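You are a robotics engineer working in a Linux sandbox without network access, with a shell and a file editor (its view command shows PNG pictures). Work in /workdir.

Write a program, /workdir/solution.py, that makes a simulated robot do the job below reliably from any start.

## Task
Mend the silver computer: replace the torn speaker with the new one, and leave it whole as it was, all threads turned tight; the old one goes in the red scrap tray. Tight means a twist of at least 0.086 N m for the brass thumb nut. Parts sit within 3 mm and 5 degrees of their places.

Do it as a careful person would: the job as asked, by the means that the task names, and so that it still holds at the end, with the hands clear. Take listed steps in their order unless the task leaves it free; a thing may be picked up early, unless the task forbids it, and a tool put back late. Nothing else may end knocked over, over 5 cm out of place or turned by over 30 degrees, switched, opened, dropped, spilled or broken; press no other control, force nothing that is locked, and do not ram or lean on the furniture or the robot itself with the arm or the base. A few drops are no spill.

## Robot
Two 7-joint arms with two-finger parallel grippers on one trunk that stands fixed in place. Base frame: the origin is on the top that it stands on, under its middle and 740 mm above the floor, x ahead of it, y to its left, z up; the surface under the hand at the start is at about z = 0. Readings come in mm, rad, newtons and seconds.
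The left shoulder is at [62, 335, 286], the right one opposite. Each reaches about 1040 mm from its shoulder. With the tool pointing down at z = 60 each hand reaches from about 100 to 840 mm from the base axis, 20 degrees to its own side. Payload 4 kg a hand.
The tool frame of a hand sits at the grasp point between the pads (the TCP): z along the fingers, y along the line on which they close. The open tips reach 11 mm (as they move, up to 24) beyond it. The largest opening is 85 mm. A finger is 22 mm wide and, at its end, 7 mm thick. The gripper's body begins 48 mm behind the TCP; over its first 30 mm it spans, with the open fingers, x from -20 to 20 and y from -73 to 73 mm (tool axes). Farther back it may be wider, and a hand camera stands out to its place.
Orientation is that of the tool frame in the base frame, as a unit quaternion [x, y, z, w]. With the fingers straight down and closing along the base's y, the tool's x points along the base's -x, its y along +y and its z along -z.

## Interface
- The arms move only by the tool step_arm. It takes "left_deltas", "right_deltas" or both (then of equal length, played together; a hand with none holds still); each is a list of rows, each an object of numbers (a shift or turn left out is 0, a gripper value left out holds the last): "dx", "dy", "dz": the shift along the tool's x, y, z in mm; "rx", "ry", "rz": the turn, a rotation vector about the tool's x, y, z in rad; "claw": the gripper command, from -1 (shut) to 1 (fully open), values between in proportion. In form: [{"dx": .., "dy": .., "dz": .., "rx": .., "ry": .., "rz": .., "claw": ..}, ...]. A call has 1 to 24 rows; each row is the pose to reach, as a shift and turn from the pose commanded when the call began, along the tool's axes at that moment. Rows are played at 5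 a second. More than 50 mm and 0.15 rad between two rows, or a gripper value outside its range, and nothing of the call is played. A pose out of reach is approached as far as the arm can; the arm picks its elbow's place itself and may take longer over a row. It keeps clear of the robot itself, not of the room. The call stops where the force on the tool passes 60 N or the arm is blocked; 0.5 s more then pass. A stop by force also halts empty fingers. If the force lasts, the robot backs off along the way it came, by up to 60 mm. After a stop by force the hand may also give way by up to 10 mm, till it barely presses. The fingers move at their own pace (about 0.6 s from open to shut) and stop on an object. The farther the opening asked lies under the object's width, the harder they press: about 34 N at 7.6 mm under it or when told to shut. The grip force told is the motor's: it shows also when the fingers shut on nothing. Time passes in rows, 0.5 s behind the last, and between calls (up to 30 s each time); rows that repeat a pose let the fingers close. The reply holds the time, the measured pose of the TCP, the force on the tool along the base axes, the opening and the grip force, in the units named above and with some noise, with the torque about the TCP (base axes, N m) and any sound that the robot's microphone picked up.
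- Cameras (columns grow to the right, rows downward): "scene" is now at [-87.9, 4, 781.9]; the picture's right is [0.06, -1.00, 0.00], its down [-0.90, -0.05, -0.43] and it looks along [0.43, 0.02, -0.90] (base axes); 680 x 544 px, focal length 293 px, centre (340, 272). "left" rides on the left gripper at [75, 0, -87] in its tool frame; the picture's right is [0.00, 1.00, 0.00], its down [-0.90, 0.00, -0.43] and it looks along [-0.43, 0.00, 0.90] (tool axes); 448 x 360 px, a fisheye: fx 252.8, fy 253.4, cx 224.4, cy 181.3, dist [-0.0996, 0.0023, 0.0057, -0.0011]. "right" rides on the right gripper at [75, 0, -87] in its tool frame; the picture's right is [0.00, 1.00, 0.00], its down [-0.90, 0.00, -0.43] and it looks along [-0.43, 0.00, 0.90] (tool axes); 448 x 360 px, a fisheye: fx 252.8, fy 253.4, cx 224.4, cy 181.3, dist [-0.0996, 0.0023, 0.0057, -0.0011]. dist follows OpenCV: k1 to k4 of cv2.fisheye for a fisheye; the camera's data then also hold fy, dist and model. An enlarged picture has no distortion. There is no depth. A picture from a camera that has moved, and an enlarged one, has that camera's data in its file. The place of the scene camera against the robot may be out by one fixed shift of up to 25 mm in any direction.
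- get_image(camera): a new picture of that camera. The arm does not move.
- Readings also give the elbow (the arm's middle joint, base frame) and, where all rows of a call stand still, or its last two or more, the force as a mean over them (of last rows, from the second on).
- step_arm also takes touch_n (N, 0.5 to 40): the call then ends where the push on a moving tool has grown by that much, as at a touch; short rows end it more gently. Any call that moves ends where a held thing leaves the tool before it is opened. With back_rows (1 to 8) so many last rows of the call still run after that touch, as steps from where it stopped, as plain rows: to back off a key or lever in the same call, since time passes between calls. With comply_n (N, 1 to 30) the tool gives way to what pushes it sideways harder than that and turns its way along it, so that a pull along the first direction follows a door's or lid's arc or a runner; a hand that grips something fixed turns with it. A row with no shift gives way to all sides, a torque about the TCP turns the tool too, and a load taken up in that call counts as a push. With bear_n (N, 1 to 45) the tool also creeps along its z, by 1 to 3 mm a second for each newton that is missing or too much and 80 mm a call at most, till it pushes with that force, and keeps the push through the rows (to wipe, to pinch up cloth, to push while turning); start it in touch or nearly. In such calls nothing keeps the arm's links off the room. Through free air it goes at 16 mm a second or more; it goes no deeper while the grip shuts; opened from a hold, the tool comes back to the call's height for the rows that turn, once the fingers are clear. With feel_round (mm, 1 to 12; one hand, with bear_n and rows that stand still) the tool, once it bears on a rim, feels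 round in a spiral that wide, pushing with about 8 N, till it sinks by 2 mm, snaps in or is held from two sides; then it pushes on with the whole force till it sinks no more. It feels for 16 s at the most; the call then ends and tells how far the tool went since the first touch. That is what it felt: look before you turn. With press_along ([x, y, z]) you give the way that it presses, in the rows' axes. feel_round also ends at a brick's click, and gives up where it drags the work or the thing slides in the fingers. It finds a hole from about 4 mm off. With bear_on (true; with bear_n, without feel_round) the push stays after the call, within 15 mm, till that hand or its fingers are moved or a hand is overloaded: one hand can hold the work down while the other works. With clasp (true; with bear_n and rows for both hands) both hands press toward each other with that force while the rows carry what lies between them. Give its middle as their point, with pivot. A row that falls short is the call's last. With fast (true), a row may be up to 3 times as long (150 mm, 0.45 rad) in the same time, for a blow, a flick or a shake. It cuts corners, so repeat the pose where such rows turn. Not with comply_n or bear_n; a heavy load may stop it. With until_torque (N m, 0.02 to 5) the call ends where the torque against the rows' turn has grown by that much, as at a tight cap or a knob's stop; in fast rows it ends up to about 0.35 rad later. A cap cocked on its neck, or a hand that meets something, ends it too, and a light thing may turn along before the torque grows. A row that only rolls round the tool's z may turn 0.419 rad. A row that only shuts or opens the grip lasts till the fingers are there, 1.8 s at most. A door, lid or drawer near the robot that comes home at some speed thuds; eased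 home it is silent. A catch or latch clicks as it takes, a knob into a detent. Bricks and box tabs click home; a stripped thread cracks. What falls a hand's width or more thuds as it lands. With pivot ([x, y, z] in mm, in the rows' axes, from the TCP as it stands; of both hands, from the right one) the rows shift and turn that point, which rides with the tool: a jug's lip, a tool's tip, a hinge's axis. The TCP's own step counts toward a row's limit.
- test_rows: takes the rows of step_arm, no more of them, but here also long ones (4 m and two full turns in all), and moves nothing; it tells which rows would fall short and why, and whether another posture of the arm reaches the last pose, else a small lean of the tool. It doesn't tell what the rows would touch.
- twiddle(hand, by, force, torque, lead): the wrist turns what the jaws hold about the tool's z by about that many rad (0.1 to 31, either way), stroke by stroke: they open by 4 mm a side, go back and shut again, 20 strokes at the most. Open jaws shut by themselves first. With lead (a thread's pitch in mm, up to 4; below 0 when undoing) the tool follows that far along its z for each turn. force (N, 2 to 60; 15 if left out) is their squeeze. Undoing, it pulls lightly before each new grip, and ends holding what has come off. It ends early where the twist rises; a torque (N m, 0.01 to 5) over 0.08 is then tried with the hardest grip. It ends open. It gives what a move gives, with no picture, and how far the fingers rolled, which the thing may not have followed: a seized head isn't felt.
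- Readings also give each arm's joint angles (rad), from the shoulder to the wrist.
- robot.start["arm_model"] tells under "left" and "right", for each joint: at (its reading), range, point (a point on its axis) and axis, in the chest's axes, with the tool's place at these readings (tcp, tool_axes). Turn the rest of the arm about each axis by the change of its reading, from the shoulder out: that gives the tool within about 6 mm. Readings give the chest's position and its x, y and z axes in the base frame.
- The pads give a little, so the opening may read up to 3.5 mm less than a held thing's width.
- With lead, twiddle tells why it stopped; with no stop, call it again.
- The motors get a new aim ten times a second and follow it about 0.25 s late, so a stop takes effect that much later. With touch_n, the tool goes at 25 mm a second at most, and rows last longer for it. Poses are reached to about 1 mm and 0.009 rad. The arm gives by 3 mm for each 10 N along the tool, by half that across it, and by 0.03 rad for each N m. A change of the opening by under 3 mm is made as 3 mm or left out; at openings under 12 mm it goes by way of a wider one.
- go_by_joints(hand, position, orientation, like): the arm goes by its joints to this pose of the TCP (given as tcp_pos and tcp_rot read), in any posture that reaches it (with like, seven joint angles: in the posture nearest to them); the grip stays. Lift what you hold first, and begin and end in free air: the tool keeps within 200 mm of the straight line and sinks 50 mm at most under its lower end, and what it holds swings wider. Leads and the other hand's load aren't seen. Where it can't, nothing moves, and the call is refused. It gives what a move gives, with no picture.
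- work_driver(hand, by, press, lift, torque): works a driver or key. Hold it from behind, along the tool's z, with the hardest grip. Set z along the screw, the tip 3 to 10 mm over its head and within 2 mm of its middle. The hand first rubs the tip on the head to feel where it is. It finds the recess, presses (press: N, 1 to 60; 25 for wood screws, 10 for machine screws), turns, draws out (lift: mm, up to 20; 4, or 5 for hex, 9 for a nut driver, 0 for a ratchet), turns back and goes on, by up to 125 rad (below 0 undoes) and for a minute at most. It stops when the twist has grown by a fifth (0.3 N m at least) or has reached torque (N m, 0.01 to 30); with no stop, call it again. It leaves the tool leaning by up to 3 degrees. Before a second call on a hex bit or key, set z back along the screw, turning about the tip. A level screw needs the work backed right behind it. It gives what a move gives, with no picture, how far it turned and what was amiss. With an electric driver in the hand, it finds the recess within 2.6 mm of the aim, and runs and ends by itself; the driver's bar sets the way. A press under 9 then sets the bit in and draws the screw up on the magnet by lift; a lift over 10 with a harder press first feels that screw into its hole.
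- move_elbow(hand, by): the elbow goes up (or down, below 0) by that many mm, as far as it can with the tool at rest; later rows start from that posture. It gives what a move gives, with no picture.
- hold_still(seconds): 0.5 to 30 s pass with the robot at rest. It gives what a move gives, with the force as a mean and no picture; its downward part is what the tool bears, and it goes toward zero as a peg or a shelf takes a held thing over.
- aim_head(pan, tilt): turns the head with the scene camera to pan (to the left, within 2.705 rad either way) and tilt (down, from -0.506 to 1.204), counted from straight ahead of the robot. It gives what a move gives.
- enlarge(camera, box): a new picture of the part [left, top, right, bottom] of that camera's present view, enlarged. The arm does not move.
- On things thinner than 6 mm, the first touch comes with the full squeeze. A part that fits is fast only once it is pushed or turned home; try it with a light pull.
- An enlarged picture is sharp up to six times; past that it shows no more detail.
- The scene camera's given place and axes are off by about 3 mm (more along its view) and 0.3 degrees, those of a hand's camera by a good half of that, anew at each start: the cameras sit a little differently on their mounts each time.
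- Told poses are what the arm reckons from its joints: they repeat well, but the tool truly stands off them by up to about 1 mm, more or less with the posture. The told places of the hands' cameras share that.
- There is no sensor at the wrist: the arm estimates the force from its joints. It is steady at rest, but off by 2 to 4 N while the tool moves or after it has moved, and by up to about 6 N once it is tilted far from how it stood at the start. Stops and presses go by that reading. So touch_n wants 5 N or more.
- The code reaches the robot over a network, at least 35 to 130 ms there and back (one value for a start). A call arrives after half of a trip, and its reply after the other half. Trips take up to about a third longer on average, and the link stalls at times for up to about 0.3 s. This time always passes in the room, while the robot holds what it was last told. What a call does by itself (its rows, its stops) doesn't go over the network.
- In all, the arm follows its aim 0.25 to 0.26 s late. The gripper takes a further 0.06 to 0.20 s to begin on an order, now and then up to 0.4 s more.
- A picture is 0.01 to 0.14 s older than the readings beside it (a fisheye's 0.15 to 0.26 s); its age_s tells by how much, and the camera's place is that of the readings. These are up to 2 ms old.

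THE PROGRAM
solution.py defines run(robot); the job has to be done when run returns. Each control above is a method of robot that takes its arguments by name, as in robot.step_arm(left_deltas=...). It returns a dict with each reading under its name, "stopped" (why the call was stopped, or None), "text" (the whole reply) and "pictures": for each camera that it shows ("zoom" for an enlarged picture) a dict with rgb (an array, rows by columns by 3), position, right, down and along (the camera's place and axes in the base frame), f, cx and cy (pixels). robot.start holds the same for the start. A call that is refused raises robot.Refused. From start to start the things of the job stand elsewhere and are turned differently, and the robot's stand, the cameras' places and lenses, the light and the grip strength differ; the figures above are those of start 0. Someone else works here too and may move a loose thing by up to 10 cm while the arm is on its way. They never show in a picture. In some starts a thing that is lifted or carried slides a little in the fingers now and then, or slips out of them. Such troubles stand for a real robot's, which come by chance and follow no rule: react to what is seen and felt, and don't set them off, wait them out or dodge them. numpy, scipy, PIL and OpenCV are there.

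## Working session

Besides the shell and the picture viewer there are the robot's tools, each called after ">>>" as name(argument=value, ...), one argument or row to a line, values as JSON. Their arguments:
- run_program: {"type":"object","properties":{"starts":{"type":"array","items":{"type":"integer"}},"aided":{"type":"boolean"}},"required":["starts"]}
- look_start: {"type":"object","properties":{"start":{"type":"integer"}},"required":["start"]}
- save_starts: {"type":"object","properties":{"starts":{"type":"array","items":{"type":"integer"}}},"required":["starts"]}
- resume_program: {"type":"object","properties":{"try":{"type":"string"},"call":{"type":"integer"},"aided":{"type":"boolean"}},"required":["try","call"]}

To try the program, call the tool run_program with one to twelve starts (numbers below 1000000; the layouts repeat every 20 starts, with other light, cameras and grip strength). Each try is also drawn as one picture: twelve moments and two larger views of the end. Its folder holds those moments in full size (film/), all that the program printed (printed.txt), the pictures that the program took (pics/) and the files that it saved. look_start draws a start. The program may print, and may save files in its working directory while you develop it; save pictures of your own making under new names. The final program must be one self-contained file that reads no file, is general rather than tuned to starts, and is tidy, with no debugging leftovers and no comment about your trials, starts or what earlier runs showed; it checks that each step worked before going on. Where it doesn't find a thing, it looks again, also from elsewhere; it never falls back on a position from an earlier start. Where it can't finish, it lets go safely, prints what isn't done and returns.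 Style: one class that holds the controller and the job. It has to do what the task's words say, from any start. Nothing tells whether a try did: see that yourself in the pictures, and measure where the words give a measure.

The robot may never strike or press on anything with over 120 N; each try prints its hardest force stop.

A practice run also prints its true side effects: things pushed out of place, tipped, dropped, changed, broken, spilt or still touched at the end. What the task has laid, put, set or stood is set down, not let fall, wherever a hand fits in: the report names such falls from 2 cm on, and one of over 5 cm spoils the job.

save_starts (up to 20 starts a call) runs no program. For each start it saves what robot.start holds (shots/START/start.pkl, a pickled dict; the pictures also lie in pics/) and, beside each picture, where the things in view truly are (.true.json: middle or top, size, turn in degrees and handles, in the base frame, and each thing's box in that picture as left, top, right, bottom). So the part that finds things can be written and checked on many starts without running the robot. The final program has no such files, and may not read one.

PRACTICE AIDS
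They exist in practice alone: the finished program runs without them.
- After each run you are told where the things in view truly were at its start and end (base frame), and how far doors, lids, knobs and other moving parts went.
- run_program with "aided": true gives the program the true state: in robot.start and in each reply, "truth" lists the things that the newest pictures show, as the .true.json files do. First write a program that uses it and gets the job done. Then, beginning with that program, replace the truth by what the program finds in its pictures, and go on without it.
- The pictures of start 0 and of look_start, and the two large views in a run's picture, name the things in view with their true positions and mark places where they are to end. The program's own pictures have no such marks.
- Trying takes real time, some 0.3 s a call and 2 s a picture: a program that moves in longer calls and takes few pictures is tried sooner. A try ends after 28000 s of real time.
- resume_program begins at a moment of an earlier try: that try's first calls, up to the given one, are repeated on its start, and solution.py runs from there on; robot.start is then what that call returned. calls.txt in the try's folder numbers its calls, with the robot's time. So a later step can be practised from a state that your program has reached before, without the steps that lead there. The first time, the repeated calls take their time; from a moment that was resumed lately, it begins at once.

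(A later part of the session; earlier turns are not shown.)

>>> run_program(
  starts=[0,1,4,7,15,18],
  aided=true,
)

```text
start 0: the program ran to its end; ended at 109 s after 54 calls; force stops 0; side effects: none; picture: runs/018_start0/film.png
truly, at the start (base frame, mm): new speaker middle [220.0, -143.0, 14.0], turned -144.0 degrees; speaker bracket middle [251.0, 130.0, 30.0], turned -90.0 degrees; brass thumb nut middle [203.0, 130.0, 33.0], turned -90.0 degrees; brass thumb nut middle [299.0, 130.0, 33.0], turned -90.0 degrees; green speaker guard middle [266.0, 61.0, 23.0], turned -90.0 degrees; white speaker link middle [287.0, 183.0, 30.0], turned -90.0 degrees; torn speaker middle [253.0, 115.0, 20.0], turned -90.0 degrees; red scrap tray top [436.0, -141.0, 12.0], turned -90.0 degrees; speaker leaflet middle [630.0, 207.0, 133.0], turned -89.0 degrees; red scrap tray middle [436.0, -141.0, 18.0], turned -90.0 degrees; silver computer middle [309.0, 189.0, 22.0], turned -90.0 degrees; repair work board middle [351.0, 159.0, 4.0], turned -90.0 degrees
truly, at the end (base frame, mm): new speaker middle [311.0, -118.0, 14.0], turned -90.0 degrees; speaker bracket middle [251.0, 130.0, 30.0], turned -90.0 degrees; green speaker guard middle [266.0, 61.0, 23.0], turned -90.0 degrees; white speaker link middle [287.0, 183.0, 30.0], turned -90.0 degrees; torn speaker middle [253.0, 115.0, 20.0], turned -90.0 degrees; red scrap tray top [436.0, -141.0, 12.0], turned -90.0 degrees; red scrap tray middle [436.0, -141.0, 18.0], turned -90.0 degrees; purple cloth middle [375.0, 710.0, 14.0], its own corners [[257.0, 761.0, 12.0], [280.0, 652.0, 1.0], [426.0, 612.0, 1.0], [464.0, 821.0, 1.0]], 34% lying open
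calls 54 real 83

start 1: the program ran to its end; ended at 198 s after 120 calls; force stops 0; side effects: none; picture: runs/018_start1/film.png
truly, at the start (base frame, mm): new speaker middle [173.0, -146.0, 14.0], turned 160.0 degrees; speaker bracket middle [201.0, 130.0, 30.0], turned -90.0 degrees; brass thumb nut middle [153.0, 130.0, 33.0], turned -90.0 degrees; brass thumb nut middle [249.0, 130.0, 33.0], turned -90.0 degrees; green speaker guard middle [216.0, 61.0, 23.0], turned -90.0 degrees; white speaker link middle [237.0, 183.0, 30.0], turned -90.0 degrees; torn speaker middle [203.0, 115.0, 20.0], turned -90.0 degrees; red scrap tray top [386.0, -141.0, 12.0], turned -90.0 degrees; red scrap tray middle [386.0, -141.0, 18.0], turned -90.0 degrees; speaker leaflet middle [567.0, 170.0, 133.0], turned -90.0 degrees; silver computer middle [259.0, 189.0, 22.0], turned -90.0 degrees; repair work board middle [301.0, 159.0, 4.0], turned -90.0 degrees
truly, at the end (base frame, mm): new speaker middle [199.0, -178.0, 14.0], turned -116.0 degrees; speaker bracket middle [201.0, 130.0, 30.0], turned -90.0 degrees; brass thumb nut middle [153.0, 130.0, 33.0], turned -90.0 degrees; brass thumb nut middle [249.0, 130.0, 33.0], turned -90.0 degrees; green speaker guard middle [216.0, 61.0, 23.0], turned -90.0 degrees; white speaker link middle [237.0, 183.0, 30.0], turned -90.0 degrees; torn speaker middle [203.0, 115.0, 20.0], turned -90.0 degrees; red scrap tray top [386.0, -141.0, 12.0], turned -90.0 degrees; red scrap tray middle [386.0, -141.0, 18.0], turned -90.0 degrees; purple cloth middle [325.0, 710.0, 14.0], its own corners [[208.0, 761.0, 12.0], [230.0, 651.0, 1.0], [376.0, 612.0, 1.0], [414.0, 821.0, 1.0]], 34% lying open
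Trouble: the fingers did not close on the new speaker.
Trouble: the fingers did not close on the new speaker.
Trouble: the new speaker was not where it had been.
Trouble: the fingers did not close on the new speaker.
Trouble: the fingers did not close on the new speaker.
Trouble: the fingers did not close on the new speaker.
Trouble: the new speaker was not where it had been.
Trouble: the fingers did not close on the new speaker.
Trouble: the fingers did not close on the new speaker.
Trouble: the fingers did not close on the new speaker.
Trouble: the fingers did not close on the new speaker.
Trouble: the fingers did not close on the new speaker.
Trouble: the fingers did not close on the new speaker.
Trouble: the new speaker was not where it had been.
calls 120 real 179

start 4: the program ran to its end; ended at 97 s after 50 calls; force stops 0; side effects: none; picture: runs/018_start4/film.png
truly, at the start (base frame, mm): new speaker middle [153.0, -98.0, 14.0], turned -74.0 degrees; speaker bracket middle [201.0, 180.0, 30.0], turned -90.0 degrees; brass thumb nut middle [153.0, 180.0, 33.0], turned -90.0 degrees; brass thumb nut middle [249.0, 180.0, 33.0], turned -90.0 degrees; green speaker guard middle [216.0, 111.0, 23.0], turned -90.0 degrees; white speaker link middle [237.0, 233.0, 30.0], turned -90.0 degrees; torn speaker middle [203.0, 165.0, 20.0], turned -90.0 degrees; red scrap tray top [386.0, -91.0, 12.0], turned -90.0 degrees; speaker leaflet middle [575.0, 245.0, 133.0], turned -88.0 degrees; red scrap tray middle [386.0, -91.0, 18.0], turned -90.0 degrees; purple cloth middle [325.0, 760.0, 14.0], its own corners [[208.0, 811.0, 12.0], [230.0, 701.0, 1.0], [376.0, 662.0, 1.0], [414.0, 871.0, 1.0]], 34% lying open; silver computer middle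 [259.0, 239.0, 22.0], turned -90.0 degrees; repair work board middle [301.0, 209.0, 4.0], turned -90.0 degrees
truly, at the end (base frame, mm): new speaker middle [259.0, -70.0, 14.0], turned -89.0 degrees; speaker bracket middle [201.0, 180.0, 30.0], turned -90.0 degrees; green speaker guard middle [216.0, 111.0, 23.0], turned -90.0 degrees; white speaker link middle [237.0, 233.0, 30.0], turned -90.0 degrees; torn speaker middle [203.0, 165.0, 20.0], turned -90.0 degrees; red scrap tray top [386.0, -91.0, 12.0], turned -90.0 degrees; red scrap tray middle [386.0, -91.0, 18.0], turned -90.0 degrees; purple cloth middle [325.0, 760.0, 14.0], its own corners [[208.0, 811.0, 12.0], [230.0, 701.0, 1.0], [376.0, 662.0, 1.0], [414.0, 871.0, 1.0]], 34% lying open; speaker leaflet middle [575.0, 245.0, 133.0], turned -88.0 degrees
calls 50 real 76

start 7: the program ran to its end; ended at 104 s after 51 calls; force stops 0; side effects: none; picture: runs/018_start7/film.png
truly, at the start (base frame, mm): new speaker middle [191.0, -172.0, 14.0], turned 110.0 degrees; speaker bracket middle [201.0, 130.0, 30.0], turned -90.0 degrees; brass thumb nut middle [153.0, 130.0, 33.0], turned -90.0 degrees; brass thumb nut middle [249.0, 130.0, 33.0], turned -90.0 degrees; green speaker guard middle [216.0, 61.0, 23.0], turned -90.0 degrees; white speaker link middle [237.0, 183.0, 30.0], turned -90.0 degrees; torn speaker middle [203.0, 115.0, 20.0], turned -90.0 degrees; red scrap tray top [386.0, -141.0, 12.0], turned -90.0 degrees; speaker leaflet middle [567.0, 170.0, 133.0], turned -90.0 degrees; red scrap tray middle [386.0, -141.0, 18.0], turned -90.0 degrees; silver computer middle [259.0, 189.0, 22.0], turned -90.0 degrees; repair work board middle [301.0,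 159.0, 4.0], turned -90.0 degrees
truly, at the end (base frame, mm): new speaker middle [261.0, -118.0, 14.0], turned -90.0 degrees; speaker bracket middle [201.0, 130.0, 30.0], turned -90.0 degrees; brass thumb nut middle [153.0, 130.0, 33.0], turned -90.0 degrees; brass thumb nut middle [249.0, 130.0, 33.0], turned -90.0 degrees; green speaker guard middle [216.0, 61.0, 23.0], turned -90.0 degrees; white speaker link middle [237.0, 183.0, 30.0], turned -90.0 degrees; torn speaker middle [203.0, 115.0, 20.0], turned -90.0 degrees; red scrap tray top [386.0, -141.0, 12.0], turned -90.0 degrees; red scrap tray middle [386.0, -141.0, 18.0], turned -90.0 degrees; purple cloth middle [325.0, 710.0, 14.0], its own corners [[208.0, 761.0, 12.0], [230.0, 651.0, 1.0], [376.0, 612.0, 1.0], [414.0, 821.0, 1.0]], 34% lying open
calls 51 real 85

start 15: the program ran to its end; ended at 100 s after 49 calls; force stops 0; side effects: none; picture: runs/018_start15/film.png
truly, at the start (base frame, mm): new speaker middle [249.0, -183.0, 14.0], turned -90.0 degrees; speaker bracket middle [201.0, 80.0, 30.0], turned -90.0 degrees; brass thumb nut middle [153.0, 80.0, 33.0], turned -90.0 degrees; brass thumb nut middle [249.0, 80.0, 33.0], turned -90.0 degrees; green speaker guard middle [216.0, 11.0, 23.0], turned -90.0 degrees; white speaker link middle [237.0, 133.0, 30.0], turned -90.0 degrees; torn speaker middle [203.0, 65.0, 20.0], turned -90.0 degrees; red scrap tray top [386.0, -191.0, 12.0], turned -90.0 degrees; speaker leaflet middle [578.0, 123.0, 133.0], turned -91.0 degrees; red scrap tray middle [386.0, -191.0, 18.0], turned -90.0 degrees; silver computer middle [259.0, 139.0, 22.0], turned -90.0 degrees; repair work board middle [301.0, 109.0, 4.0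], turned -90.0 degrees
truly, at the end (base frame, mm): new speaker middle [260.0, -170.0, 14.0], turned -89.0 degrees; speaker bracket middle [201.0, 80.0, 30.0], turned -90.0 degrees; green speaker guard middle [216.0, 11.0, 23.0], turned -90.0 degrees; white speaker link middle [237.0, 133.0, 30.0], turned -90.0 degrees; torn speaker middle [203.0, 65.0, 20.0], turned -90.0 degrees; red scrap tray top [386.0, -191.0, 12.0], turned -90.0 degrees; red scrap tray middle [386.0, -191.0, 18.0], turned -90.0 degrees; purple cloth middle [325.0, 660.0, 14.0], its own corners [[207.0, 711.0, 12.0], [230.0, 602.0, 1.0], [376.0, 562.0, 1.0], [414.0, 771.0, 1.0]], 34% lying open; speaker leaflet middle [578.0, 123.0, 133.0], turned -91.0 degrees
calls 49 real 79

start 18: the program ran to its end; ended at 190 s after 123 calls; force stops 0; side effects: none; picture: runs/018_start18/film.png
truly, at the start (base frame, mm): new speaker middle [172.0, -198.0, 14.0], turned 78.0 degrees; speaker bracket middle [201.0, 80.0, 30.0], turned -90.0 degrees; brass thumb nut middle [153.0, 80.0, 33.0], turned -90.0 degrees; brass thumb nut middle [249.0, 80.0, 33.0], turned -90.0 degrees; green speaker guard middle [216.0, 11.0, 23.0], turned -90.0 degrees; white speaker link middle [237.0, 133.0, 30.0], turned -90.0 degrees; torn speaker middle [203.0, 65.0, 20.0], turned -90.0 degrees; red scrap tray top [386.0, -191.0, 12.0], turned -90.0 degrees; red scrap tray middle [386.0, -191.0, 18.0], turned -90.0 degrees; speaker leaflet middle [574.0, 117.0, 133.0], turned -90.0 degrees; repair work board middle [301.0, 109.0, 4.0], turned -90.0 degrees; silver computer middle [259.0, 139.0, 22.0], turned -90.0 degrees
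truly, at the end (base frame, mm): new speaker middle [163.0, -210.0, 14.0], turned 85.0 degrees; speaker bracket middle [201.0, 80.0, 30.0], turned -90.0 degrees; brass thumb nut middle [153.0, 80.0, 33.0], turned -90.0 degrees; brass thumb nut middle [249.0, 80.0, 33.0], turned -90.0 degrees; green speaker guard middle [216.0, 11.0, 23.0], turned -90.0 degrees; white speaker link middle [237.0, 133.0, 30.0], turned -90.0 degrees; torn speaker middle [203.0, 65.0, 20.0], turned -90.0 degrees; red scrap tray top [386.0, -191.0, 12.0], turned -90.0 degrees; red scrap tray middle [386.0, -191.0, 18.0], turned -90.0 degrees; purple cloth middle [325.0, 660.0, 14.0], its own corners [[207.0, 711.0, 12.0], [230.0, 602.0, 1.0], [376.0, 562.0, 1.0], [414.0, 771.0, 1.0]], 34% lying open; speaker leaflet middle [574.0, 117.0, 133.0], turned -90.0 degrees
Trouble: the fingers did not close on the new speaker.
Trouble: the fingers did not close on the new speaker.
Trouble: the fingers did not close on the new speaker.
Trouble: the fingers did not close on the new speaker.
Trouble: the fingers did not close on the new speaker.
Trouble: the fingers did not close on the new speaker.
Trouble: the fingers did not close on the new speaker.
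Trouble: the fingers did not close on the new speaker.
Trouble: the fingers did not close on the new speaker.
Trouble: the fingers did not close on the new speaker.
Trouble: the fingers did not close on the new speaker.
Trouble: the fingers did not close on the new speaker.
Trouble: the fingers did not close on the new speaker.
Trouble: the fingers did not close on the new speaker.
calls 123 real 180
```

```bash
cd /workdir; ls; ls runs | tail -20; wc -l src/*.py; cat src/e_job.py
```

```text
dev
pics
runs
shots
solution.py
src
start0
010_start2
010_start3
010_start4
010_start5
011_start0
012_start0
013_start0
014_start18
015_start0
016_start0
016_start1
016_start2
016_start3
017_start2
018_start0
018_start1
018_start15
018_start18
018_start4
018_start7
   12 src/a_head.py
  105 src/b_geo.py
   76 src/c_things.py
  205 src/d_vis.py
  488 src/e_job.py
  886 total

# ---------------------------------------------------------------- the robot and the job

SHOULDERS = {'left': np.array([62.0, 335.0]), 'right': np.array([62.0, -335.0])}
MIDDLE_TURNS = {'left': 150, 'right': -130}
RESTS = {'left': frame(400, 540, 350, 150) @ DOWN, 'right': frame(520, -280, 220, -90) @ DOWN}
LOOKOUTS = [(260, 90), (290, -160), (430, -160), (420, 60), (360, -330), (530, -300), (230, 230)]
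NEAREST = 245
HOVER = 73.0
STROKE = (-290, 30)
STROKE_RISE = PITCH * (STROKE[1] - STROKE[0]) / 360


class SpeakerRepair:
    """Takes the computer apart down to its speaker, and puts it together again with the new one."""

    def __init__(self, robot):
        self.robot, self.readings, self.hand = robot, dict(robot.start), 'left'
        self.load, self.snapped, self.bench = None, False, None
        self.told_mounts = {hand: inv(self.tool_of(hand)) @ camera_of(robot.start['pictures'][hand])
                            for hand in SHOULDERS}
        self.mounts = dict(self.told_mounts)
        self.aim = self.tool
        self.old, self.new = make_speaker('torn speaker', RED, True), make_speaker('new speaker', GREEN, False)
        self.bracket = make_part('bracket', BRACKET, (0, 0, 25.3), (0, 0, 2.3, -180), 12.8, 24, (340, -460), spin=90)
        self.nuts = [make_nut('near thumb nut', -48, (125, -445)), make_nut('far thumb nut', 48, (170, -445))]
        self.guard = make_part('guard', GUARD, (15, -68.7, 17), (0, 20.2, 6.3, -90), 56.8, 69, (335, -365), 2.8,
                               spin=90, tint=GREEN, spots=[(x, y, 11.5) for x in (-25, 25) for y in (-28, 0, 28)])
        self.link = make_part('link', LINK, (36, 52.85, 25.3), (0, 0, 2, -90), 31.6, 42, (235, -445), 2.8, spin=90)
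        self.covers = [self.bracket, *self.nuts, self.guard, self.link]
        self.parts = [self.old, self.new, *self.covers]
        self.computer = make_thing('computer', self.assembly(), 0.0)
        self.tray = make_thing('scrap tray', TRAY, BOARD, 90)

    # ------------------------------------------------------------ the arms

    def call(self, control, **arguments):
        reply = getattr(self.robot, control)(**arguments)
        self.readings.update(reply)
        self.snapped |= 'snap' in reply['text']
        return reply

    def tool_of(self, hand):
        return rigid(self.readings[hand + '_tcp_pos'], Rotation.from_quat(self.readings[hand + '_tcp_rot']).as_rotvec())

    @property
    def tool(self):
        return self.tool_of(self.hand)

    @property
    def opening(self):
        return self.readings[self.hand + '_opening']

    @property
    def wrist(self):
        """The tool's turn about the vertical, counted on past half a turn as the last joint has it."""
        joint = np.degrees(self.readings[self.hand + '_joint angles'][6])
        rough = MIDDLE_TURNS[self.hand] + (joint if self.hand == 'right' else -joint)
        return rough + wrap(yaw_of(self.aim) - rough)

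    def play(self, rows, end, **options):
        """Plays rows that lead to a pose, and gives why they were stopped, if they were.

        Rows count from the commanded pose, which is not told. The aim follows it by reckoning,
        and is drawn a little toward each measured pose, which scatters about it.
        """
        stopped = self.call('step_arm', **{self.hand + '_deltas': rows}, **options)['stopped']
        end = at_height(end, self.tool[2, 3]) if stopped else end
        off = inv(end) @ self.tool
        lost = np.linalg.norm(off[:3, 3]) > 2.5 or np.linalg.norm(turn_of(off)) > 0.025
        share = 1.0 if lost else 0.25 * ('dz' in rows[0])
        self.aim = end @ rigid(share * off[:3, 3], share * turn_of(off))
        if self.load and self.opening < self.load.width / 2:
            part, self.load = self.load, None
            part.pose = levelled(self.tool @ part.held, part.height)
            raise RuntimeError(f'the {part.name} slipped out of the fingers')
        return stopped

    def follow(self, poses, opening=None, **options):
        claw = {} if opening is None else {'claw': opening / 42.5 - 1}
        for first in range(0, len(poses), 22):
            piece = poses[first:first + 22]
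            rows = [dict(zip(('dx', 'dy', 'dz', 'rx', 'ry', 'rz'), map(float, [*step[:3, 3], *turn_of(step)])), **claw)
                    for step in inv(self.aim) @ piece]
            stopped = self.play(rows, piece[-1], **options)
            if stopped:
                return stopped
        return None

    def grip(self, opening):
        self.play([{'claw': min(1.0, opening / 42.5 - 1)}], self.aim)

    def roll(self, wrist, **options):
        angle = float(np.radians(self.wrist - wrist))
        count = int(abs(angle) / 0.418) + 1
        rows = [{'rz': angle * (i + 1) / count} for i in range(count)]
        return self.play(rows, self.aim @ rigid((0, 0, 0), (0, 0, angle)), **options)

    def plumb(self, goal, pace, **options):
        """Goes up or down to a pose, on the vertical through it."""
        heights = np.linspace(self.aim[2, 3], goal[2, 3], int(abs(goal[2, 3] - self.aim[2, 3]) / pace) + 2)
        return self.follow([at_height(goal, z) for z in heights[1:]], **options)

    def lower(self, goal, force=6, beyond=3.0):
        """Goes down to a pose by touch, and gives how far above it the tool came to rest."""
        if self.aim[2, 3] < goal[2, 3] + 15 or not self.plumb(raised(goal, 12), 5, touch_n=force + 2):
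            self.plumb(raised(goal, -beyond), 1.5, touch_n=force)
        return self.tool[2, 3] - goal[2, 3]

    def travel(self, goal, opening=None):
        """Goes to a pose in free air, over everything on the bench and not too near the shoulder."""
        if self.aim[2, 3] < HOVER - 3 and self.plumb(at_height(self.aim, HOVER), 5, touch_n=15):
            raise RuntimeError('the hand is caught')
        shoulder, middle = SHOULDERS[self.hand], MIDDLE_TURNS[self.hand]
        ahead, elbow = unit(self.aim[:2, 3] - shoulder), self.readings[self.hand + '_elbow'][:2] - shoulder
        if apart(self.aim, goal) > 150 and abs(ahead[0] * elbow[1] - ahead[1] * elbow[0]) > 60:
            self.call('move_elbow', hand=self.hand, by=100)
            self.aim = self.tool
        start = self.aim
        turn = wrap(yaw_of(goal) - yaw_of(start))
        if abs(turn) > 20:
            turn = middle + wrap(yaw_of(goal) - middle) - self.wrist
        shift, lean = goal[:3, 3] - start[:3, 3], turn_of(inv(frame(yaw=turn) @ start) @ goal)
        count = int(max(np.linalg.norm(shift) / 30, (np.radians(abs(turn)) + np.linalg.norm(lean)) / 0.13)) + 1
        poses = []
        for share in np.linspace(0, 1, count + 1)[1:-1]:
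            pose = frame(yaw=turn * share) @ start @ rigid((0, 0, 0), lean * share)
            pose[:3, 3] = start[:3, 3] + shift * share
            poses.append(self.within_reach(pose))
        if self.follow(poses + [goal] * 3, opening) or np.linalg.norm(self.tool[:3, 3] - goal[:3, 3]) > 6:
            raise RuntimeError(f'the {self.hand} hand did not get where it was to go')

    def within_reach(self, pose):
        out = pose[:2, 3] - SHOULDERS[self.hand]
        return frame(*unit(out) * max(0.0, NEAREST - np.linalg.norm(out))) @ pose

    def use(self, hand):
        """Takes the hand at work out of the way of the other one."""
        if hand != self.hand:
            self.rest()
            self.hand, self.aim = hand, self.tool_of(hand)

    def rest(self):
        if self.aim[2, 3] < 130:
            self.travel(at_height(self.aim, 130))
        self.travel(RESTS[self.hand])

    # ------------------------------------------------------------ finding things

    def look(self):
        """A picture of the hand's camera; what the hand holds is measured in it, and then hidden."""
        picture = self.call('get_image', camera=self.hand)['pictures'][self.hand]
        tool = camera_of(picture) @ inv(self.told_mounts[self.hand])
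        view = make_view(picture, tool @ self.mounts[self.hand], tool, self.opening)
        if self.load:
            self.measure_load(view)
            hide(view, carry(tool @ self.load.held, corners_of(self.load.shape)))
        return view

    def measure_load(self, view):
        """Finds how the held part sits: between the pads it can slide, and pitch about their line."""
        part = self.load
        axes = np.abs(part.grip[:3, :3])
        slack = np.concatenate([axes @ [2.0, 0.5, 0.3], axes @ [0.008, 0.03, 0.012]])
        fit = refine([view], part.shape, view.tool @ part.held, slack, 2.0)
        if fit.match < 0.65:
            slides = [rigid((x, 0, z), (0, pitch, 0)) for x in (-6, -3, 0, 3, 6) for z in (0, 3, 6)
                      for pitch in (-0.16, -0.08, 0, 0.08, 0.16)]
            fits = [refine([view], part.shape, view.tool @ slide @ part.held, slack, 2.0) for slide in slides]
            best = max(fits, key=lambda other: other.match * other.seen)
            fit = best if best.match > fit.match + 0.15 else fit
        if fit.match > 0.45:
            part.held = inv(view.tool) @ fit.pose
        return fit

    def assembly(self):
        """The edges of the computer with the parts that are in it."""
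        shape = CASE
        for part in self.parts:
            if part.seated:
                own = shifted(part.shape, part.seat[:3, 3])
                under = np.all(np.abs(shape[:, :2] - part.seat[:2, 3]) < np.abs(part.shape[:, :2]).max(axis=0) + 2, axis=1)
                shape = np.vstack([shape[~under | (part.shape is SPEAKER)], own])
        return shape

    def mark(self, part, seated):
        part.seated = seated
        self.computer.shape = self.assembly()

    def best_fit(self, thing, view, poses, slack, reach):
        """The best of the fits that begin at these poses and pass for the thing, if any does."""
        twins = [part.pose for part in self.nuts if part is not thing and part.shape is thing.shape
                 and part.pose is not None]
        fits = [refine([view], thing.shape, pose, slack, reach) for pose in poses]
        fits = [fit for fit in fits if fit.seen > 0.3 and fit.match > 0.55 and has_tint(view, thing, fit.pose)
                and all(apart(fit.pose, twin) > 8 for twin in twins)]
        return max(fits, key=lambda fit: fit.match * np.sqrt(fit.seen), default=None)

    def spot(self, thing, view, slack=LYING):
        """Looks for a thing about where it is believed to be, and notes its pose if it is there."""
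        view = in_tint(view, RED) if thing is self.tray else view
        fit = self.best_fit(thing, view, [thing.pose], slack, 2.0)
        if fit is None or fit.match < 0.75:
            poses = search(view, thing, thing.pose, 14, min(thing.spin, 6), 1.0, 3)
            fit = self.best_fit(thing, view, [thing.pose] + poses, slack, 2.0)
        if fit is not None and thing.sighting is not None:
            ray = fit.pose[:3, 3] - view.camera[:3, 3]
            fits = [refine([thing.sighting, view], thing.shape, frame(*(ray / ray[2] * (z - fit.pose[2, 3]))) @ fit.pose,
                           LOOSE, 2.0) for z in (0, 4, 8, 12, 16, 20, 25)]
            fit = max(fits, key=lambda other: other.match)
        if fit is not None:
            thing.pose, thing.sighting = fit.pose, None
        return fit

    def sight(self, thing, view):
        """Looks for a thing anywhere under the hand, and notes its rough pose if it is there."""
        view = in_tint(view, RED) if thing is self.tray else view
        yaw = 0.0 if thing.pose is None else yaw_of(thing.pose)
        around = frame(*(view.tool[:2, 3] + view.camera[:2, 3]) / 2, thing.height, yaw)
        step = np.clip(np.abs(thing.shape[:, :2]).max() / 35, 1.2, 3.0)
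        slack = LYING if thing is self.computer else LOOSE
        fit = self.best_fit(thing, view, search(view, thing, around, 170, thing.spin, step, 6), slack, 1.5 * step + 1)
        if fit is not None:
            thing.pose, thing.sighting = fit.pose, None if thing is self.computer else view
        return fit

    def seek(self, *things):
        """Looks from one place after another, the nearest first, till all these things are sighted."""
        places, last = list(LOOKOUTS), things[0].pose
        if last is not None:
            places = sorted(places + [tuple(last[:2, 3])], key=lambda place: apart(frame(*place), last))
        for x, y in places:
            self.travel(self.within_reach(frame(x, y, 170, -90 if self.hand == 'right' else 90) @ DOWN),
                        None if self.load else 85)
            view = self.look()
            things = [thing for thing in things if self.sight(thing, view) is None]
            if not things:
                return
        raise RuntimeError('the ' + ' and the '.join(thing.name for thing in things) + ' could not be found')

    def hover(self, thing, place, opening=None):
        """Brings the tool, or what it holds, over a place on a thing, and gives the tool's pose for that place."""
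        def goal():
            return thing.pose @ place @ (inv(self.load.held) if self.load else np.eye(4))

        self.travel(at_height(goal(), max(HOVER, goal()[2, 3] + 18)), opening)
        view = self.look()
        if thing.shape is not None and self.spot(thing, view) is None:
            self.seek(thing)
            raise RuntimeError(f'the {thing.name} was not where it had been')
        if apart(self.aim, goal()) > 2 or np.linalg.norm(turn_of(inv(self.aim) @ goal())) > 0.03:
            self.travel(at_height(goal(), self.aim[2, 3]))
        return goal()

    def survey(self):
        """Finds the things, and from two opposite views of the computer how the camera really sits."""
        self.use('right')
        self.seek(self.new, self.tray, self.computer)
        fits = []
        for x, yaw in ((20, 0), (-20, -180)):
            self.travel(self.computer.pose @ frame(x, 0, 85, yaw) @ DOWN, 85)
            view = self.look()
            fit = self.spot(self.computer, view, (3, 3, 3, 0.002, 0.002, 0.03))
            if fit is None:
                raise RuntimeError('the computer is not clearly seen')
            fits.append(fit.pose)
        middle = np.append((fits[0][:2, 3] + fits[1][:2, 3]) / 2, 0)
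        error = fits[1][:3, 3] - middle + [0, 0, (fits[0][2, 3] - fits[1][2, 3]) / 2]
        self.mounts['right'] = rigid(-error @ view.tool[:3, :3]) @ self.mounts['right']
        self.computer.pose = frame(*middle, yaw_of(fits[1]))
        self.bench = make_thing('bench', None, 0.0)
        self.bench.pose = self.computer.pose

    # ------------------------------------------------------------ handling parts

    def fetch(self, part, grip):
        """Takes a part from wherever it is, and lifts it clear."""
        if self.load is part:
            return
        if part.seated:
            goal = self.hover(self.computer, part.seat @ grip, part.opening)
        else:
            goal = self.hover(part, grip, part.opening + 4)
        if self.lower(goal, beyond=0) > 2.5:
            raise RuntimeError(f'the fingers met something on the way to the {part.name}')
        if part.seated and part in self.nuts:
            self.unscrew(part)
            part.held = inv(grip)
        else:
            self.close_on(part)
            part.held = rigid((inv(self.tool) @ goal)[:3, 3] * [1, 0, 1]) @ inv(grip)
        if self.plumb(raised(self.aim, 12), 2, touch_n=12):
            raise RuntimeError(f'the {part.name} does not come away')
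        if self.opening < part.width / 2:
            raise RuntimeError(f'the {part.name} slipped out of the fingers')
        self.load, part.taken = part, grip
        self.mark(part, False)

    def close_on(self, part):
        self.grip(0)
        if abs(self.opening - part.width) > 4:
            raise RuntimeError(f'the fingers did not close on the {part.name}')

    def release(self, part, slack):
        """Lets go of a part that stands on something, and looks whether it stayed."""
        self.load = None
        self.grip(part.opening)
        self.travel(at_height(self.aim, HOVER))
        view = self.look()
        if self.spot(part, view, slack) is None:
            self.seek(part)
            raise RuntimeError(f'the {part.name} did not stay where it was put')
        return view

    def set_down(self, part, thing, places):
        """Stands the held part on the first of these places on a thing that is free."""
        for place in places:
            if self.lower(self.hover(thing, place), beyond=6) < 5:
                part.height = (thing.pose @ place)[2, 3]
                part.pose = levelled(self.tool @ part.held, part.height)
                self.release(part, LYING)
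                return
        raise RuntimeError(f'there is no free place for the {part.name}')

    def park(self, part):
        self.set_down(part, self.bench, [frame(x, y) @ part.park for x, y in ((0, 0), (0, -55), (55, -55), (-40, -90))])

    def pulls_free(self):
        """Pulls lightly at what is in the fingers; if that holds fast, the tool goes back."""
        start = self.aim
        if not self.plumb(raised(start, 7), 1.5, touch_n=6):
            return True
        self.plumb(at_height(self.aim, start[2, 3]), 5)
        return False

    def unscrew(self, nut):
        """Turns a nut off its stud, stroke by stroke, and ends holding it."""
        for stroke in range(14):
            self.roll(STROKE[0])
            self.close_on(nut)
            self.roll(STROKE[1])
            if stroke >= 6 and self.pulls_free():
                return
            self.grip(nut.opening)
            if stroke < 7:
                self.plumb(raised(self.aim, STROKE_RISE), 5)
        raise RuntimeError(f'the {nut.name} does not come off')

    def start_thread(self, nut):
        """Turns the held nut about its own axis till its thread has caught."""
        axis = levelled(self.aim @ nut.held, 0)

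        def turn_to(wrist):
            turns = np.linspace(0, wrist - self.wrist, int(abs(wrist - self.wrist) / 7.5) + 2)[1:]
            self.follow([axis @ frame(yaw=turn) @ inv(axis) @ self.aim for turn in turns])

        for _ in range(3):
            self.plumb(raised(self.aim, -1), 5)
            turn_to(STROKE[0])
            if not self.pulls_free():
                return
            turn_to(STROKE[1])
            self.lower(raised(self.aim, -7), 8)
        raise RuntimeError(f'the thread of the {nut.name} does not catch')

    def run_down(self, nut):
        """Spins a nut that has caught most of the way down its stud."""
        stud = self.computer.pose @ nut.seat
        self.plumb(frame(*stud[:2, 3], self.aim[2, 3], yaw_of(self.aim)) @ DOWN, 5)
        for _ in range(5):
            self.roll(STROKE[1])
            self.close_on(nut)
            stopped = self.roll(STROKE[0], until_torque=0.2)
            self.grip(nut.opening)
            if stopped:
                return
            self.plumb(raised(self.aim, -STROKE_RISE), 5)

    def push_home(self):
        self.snapped = False
        for force in (26, 36):
            if not self.snapped:
                self.plumb(raised(self.aim, -18), 1, touch_n=force)
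        return self.snapped

    # ------------------------------------------------------------ the steps

    def take_off(self, part):
        self.fetch(part, part.grip)
        self.park(part)

    def scrap(self, part):
        self.fetch(part, part.grip)
        self.set_down(part, self.tray, [frame(-6, 0, 4)])
        if np.any(np.abs(carry(inv(self.tray.pose) @ part.pose, part.shape[:, :3])[:, :2]) > [53, 113]):
            raise RuntimeError(f'the {part.name} is not inside the tray')

    def make_handy(self, part):
        """Lays a loose speaker so that the right hand can take it, if it doesn't lie so."""
        for _ in range(3):
            if self.load is None:
                goal = part.pose @ part.grip
                near = np.linalg.norm(goal[:2, 3] - SHOULDERS['right']) < NEAREST
                self.use('left' if near else 'right')
                if not near and abs(wrap(yaw_of(goal) + 145)) < 125:
                    return
                flip = 180 * (abs(wrap(yaw_of(goal) - MIDDLE_TURNS[self.hand])) > 90)
                self.fetch(part, part.grip @ frame(yaw=flip))
            self.set_down(part, self.bench, [frame(42, y, BOARD, 125 - yaw_of(part.taken)) for y in (-238, -290)])
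        raise RuntimeError(f'the {part.name} cannot be brought within reach')

    def fit(self, part):
        """Puts a part into its seat."""
        if part.seated:
            return
        if part is self.new and not (self.load and part.taken is part.grip):
            self.make_handy(part)
        self.fetch(part, part.grip)
        goal = self.hover(self.computer, part.seat)
        for x, y in ((0, 0), (0, 0.9), (0, -0.9), (0.9, 0), (-0.9, 0)):
            if self.lower(frame(x, y) @ goal, 8) < part.proud:
                break
            self.plumb(raised(self.aim, 4), 4)
        else:
            self.park(part)
            raise RuntimeError(f'the {part.name} does not go into its seat')
        if part in self.nuts:
            self.start_thread(part)
            self.load, part.pose = None, self.computer.pose @ part.seat
            self.mark(part, True)
            self.grip(part.opening)
            self.run_down(part)
            return
        home = part not in (self.guard, self.link) or self.push_home()
        part.pose = self.tool @ part.held
        self.spot(self.computer, self.release(part, LEFT))
        off = inv(self.computer.pose @ part.seat) @ part.pose
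        if not home or np.linalg.norm(off[:3, 3]) > 2 or np.linalg.norm(turn_of(off)) > 0.04:
            raise RuntimeError(f'the {part.name} does not sit in its seat')
        self.mark(part, True)

    def tighten(self, nut):
        """Turns a nut tight; a second try must find that it does not go on turning."""
        if self.aim[2, 3] > HOVER - 3:
            self.lower(raised(self.hover(self.computer, nut.seat @ nut.grip, nut.opening), 1), beyond=0)
        for attempt in range(6):
            reply = self.call('twiddle', hand=self.hand, by=14, lead=PITCH, force=18, torque=TIGHT)
            self.aim = self.tool
            if attempt and 'twist' in reply['text'] and abs(reply['fingers rolled']) < 0.6:
                self.travel(at_height(self.aim, HOVER))
                return
        raise RuntimeError(f'the {nut.name} does not get tight')

    def attempt(self, step, *arguments):
        """Tries a step till it has worked, a few times at the most."""
        for _ in range(7):
            try:
                step(*arguments)
                return True
            except (RuntimeError, self.robot.Refused) as trouble:
                print(f'Trouble: {trouble}.')
                if self.load is None:
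                    self.grip(self.opening + 10)
        return False

    def let_go(self):
        if self.load is not None and not self.attempt(self.park, self.load):
            self.lower(at_height(self.aim, 20))
            self.load = None
            self.grip(self.opening + 10)
        self.attempt(self.rest)

    def run(self):
        steps = [('find the things', self.survey)]
        steps += [(f'take off the {part.name}', self.take_off, part) for part in self.covers[::-1]]
        steps += [('lay the torn speaker in the scrap tray', self.scrap, self.old)]
        for part in (self.new, *self.covers):
            steps += [(f'fit the {part.name}', self.fit, part)]
            if part in self.nuts:
                steps += [(f'tighten the {part.name}', self.tighten, part)]
        while steps and self.attempt(*steps[0][1:]):
            steps.pop(0)
        self.let_go()
        print('Not done: ' + '; '.join(step[0] for step in steps) + '.' if steps else 'The speaker is replaced.')


def run(robot):
    SpeakerRepair(robot).run()
```

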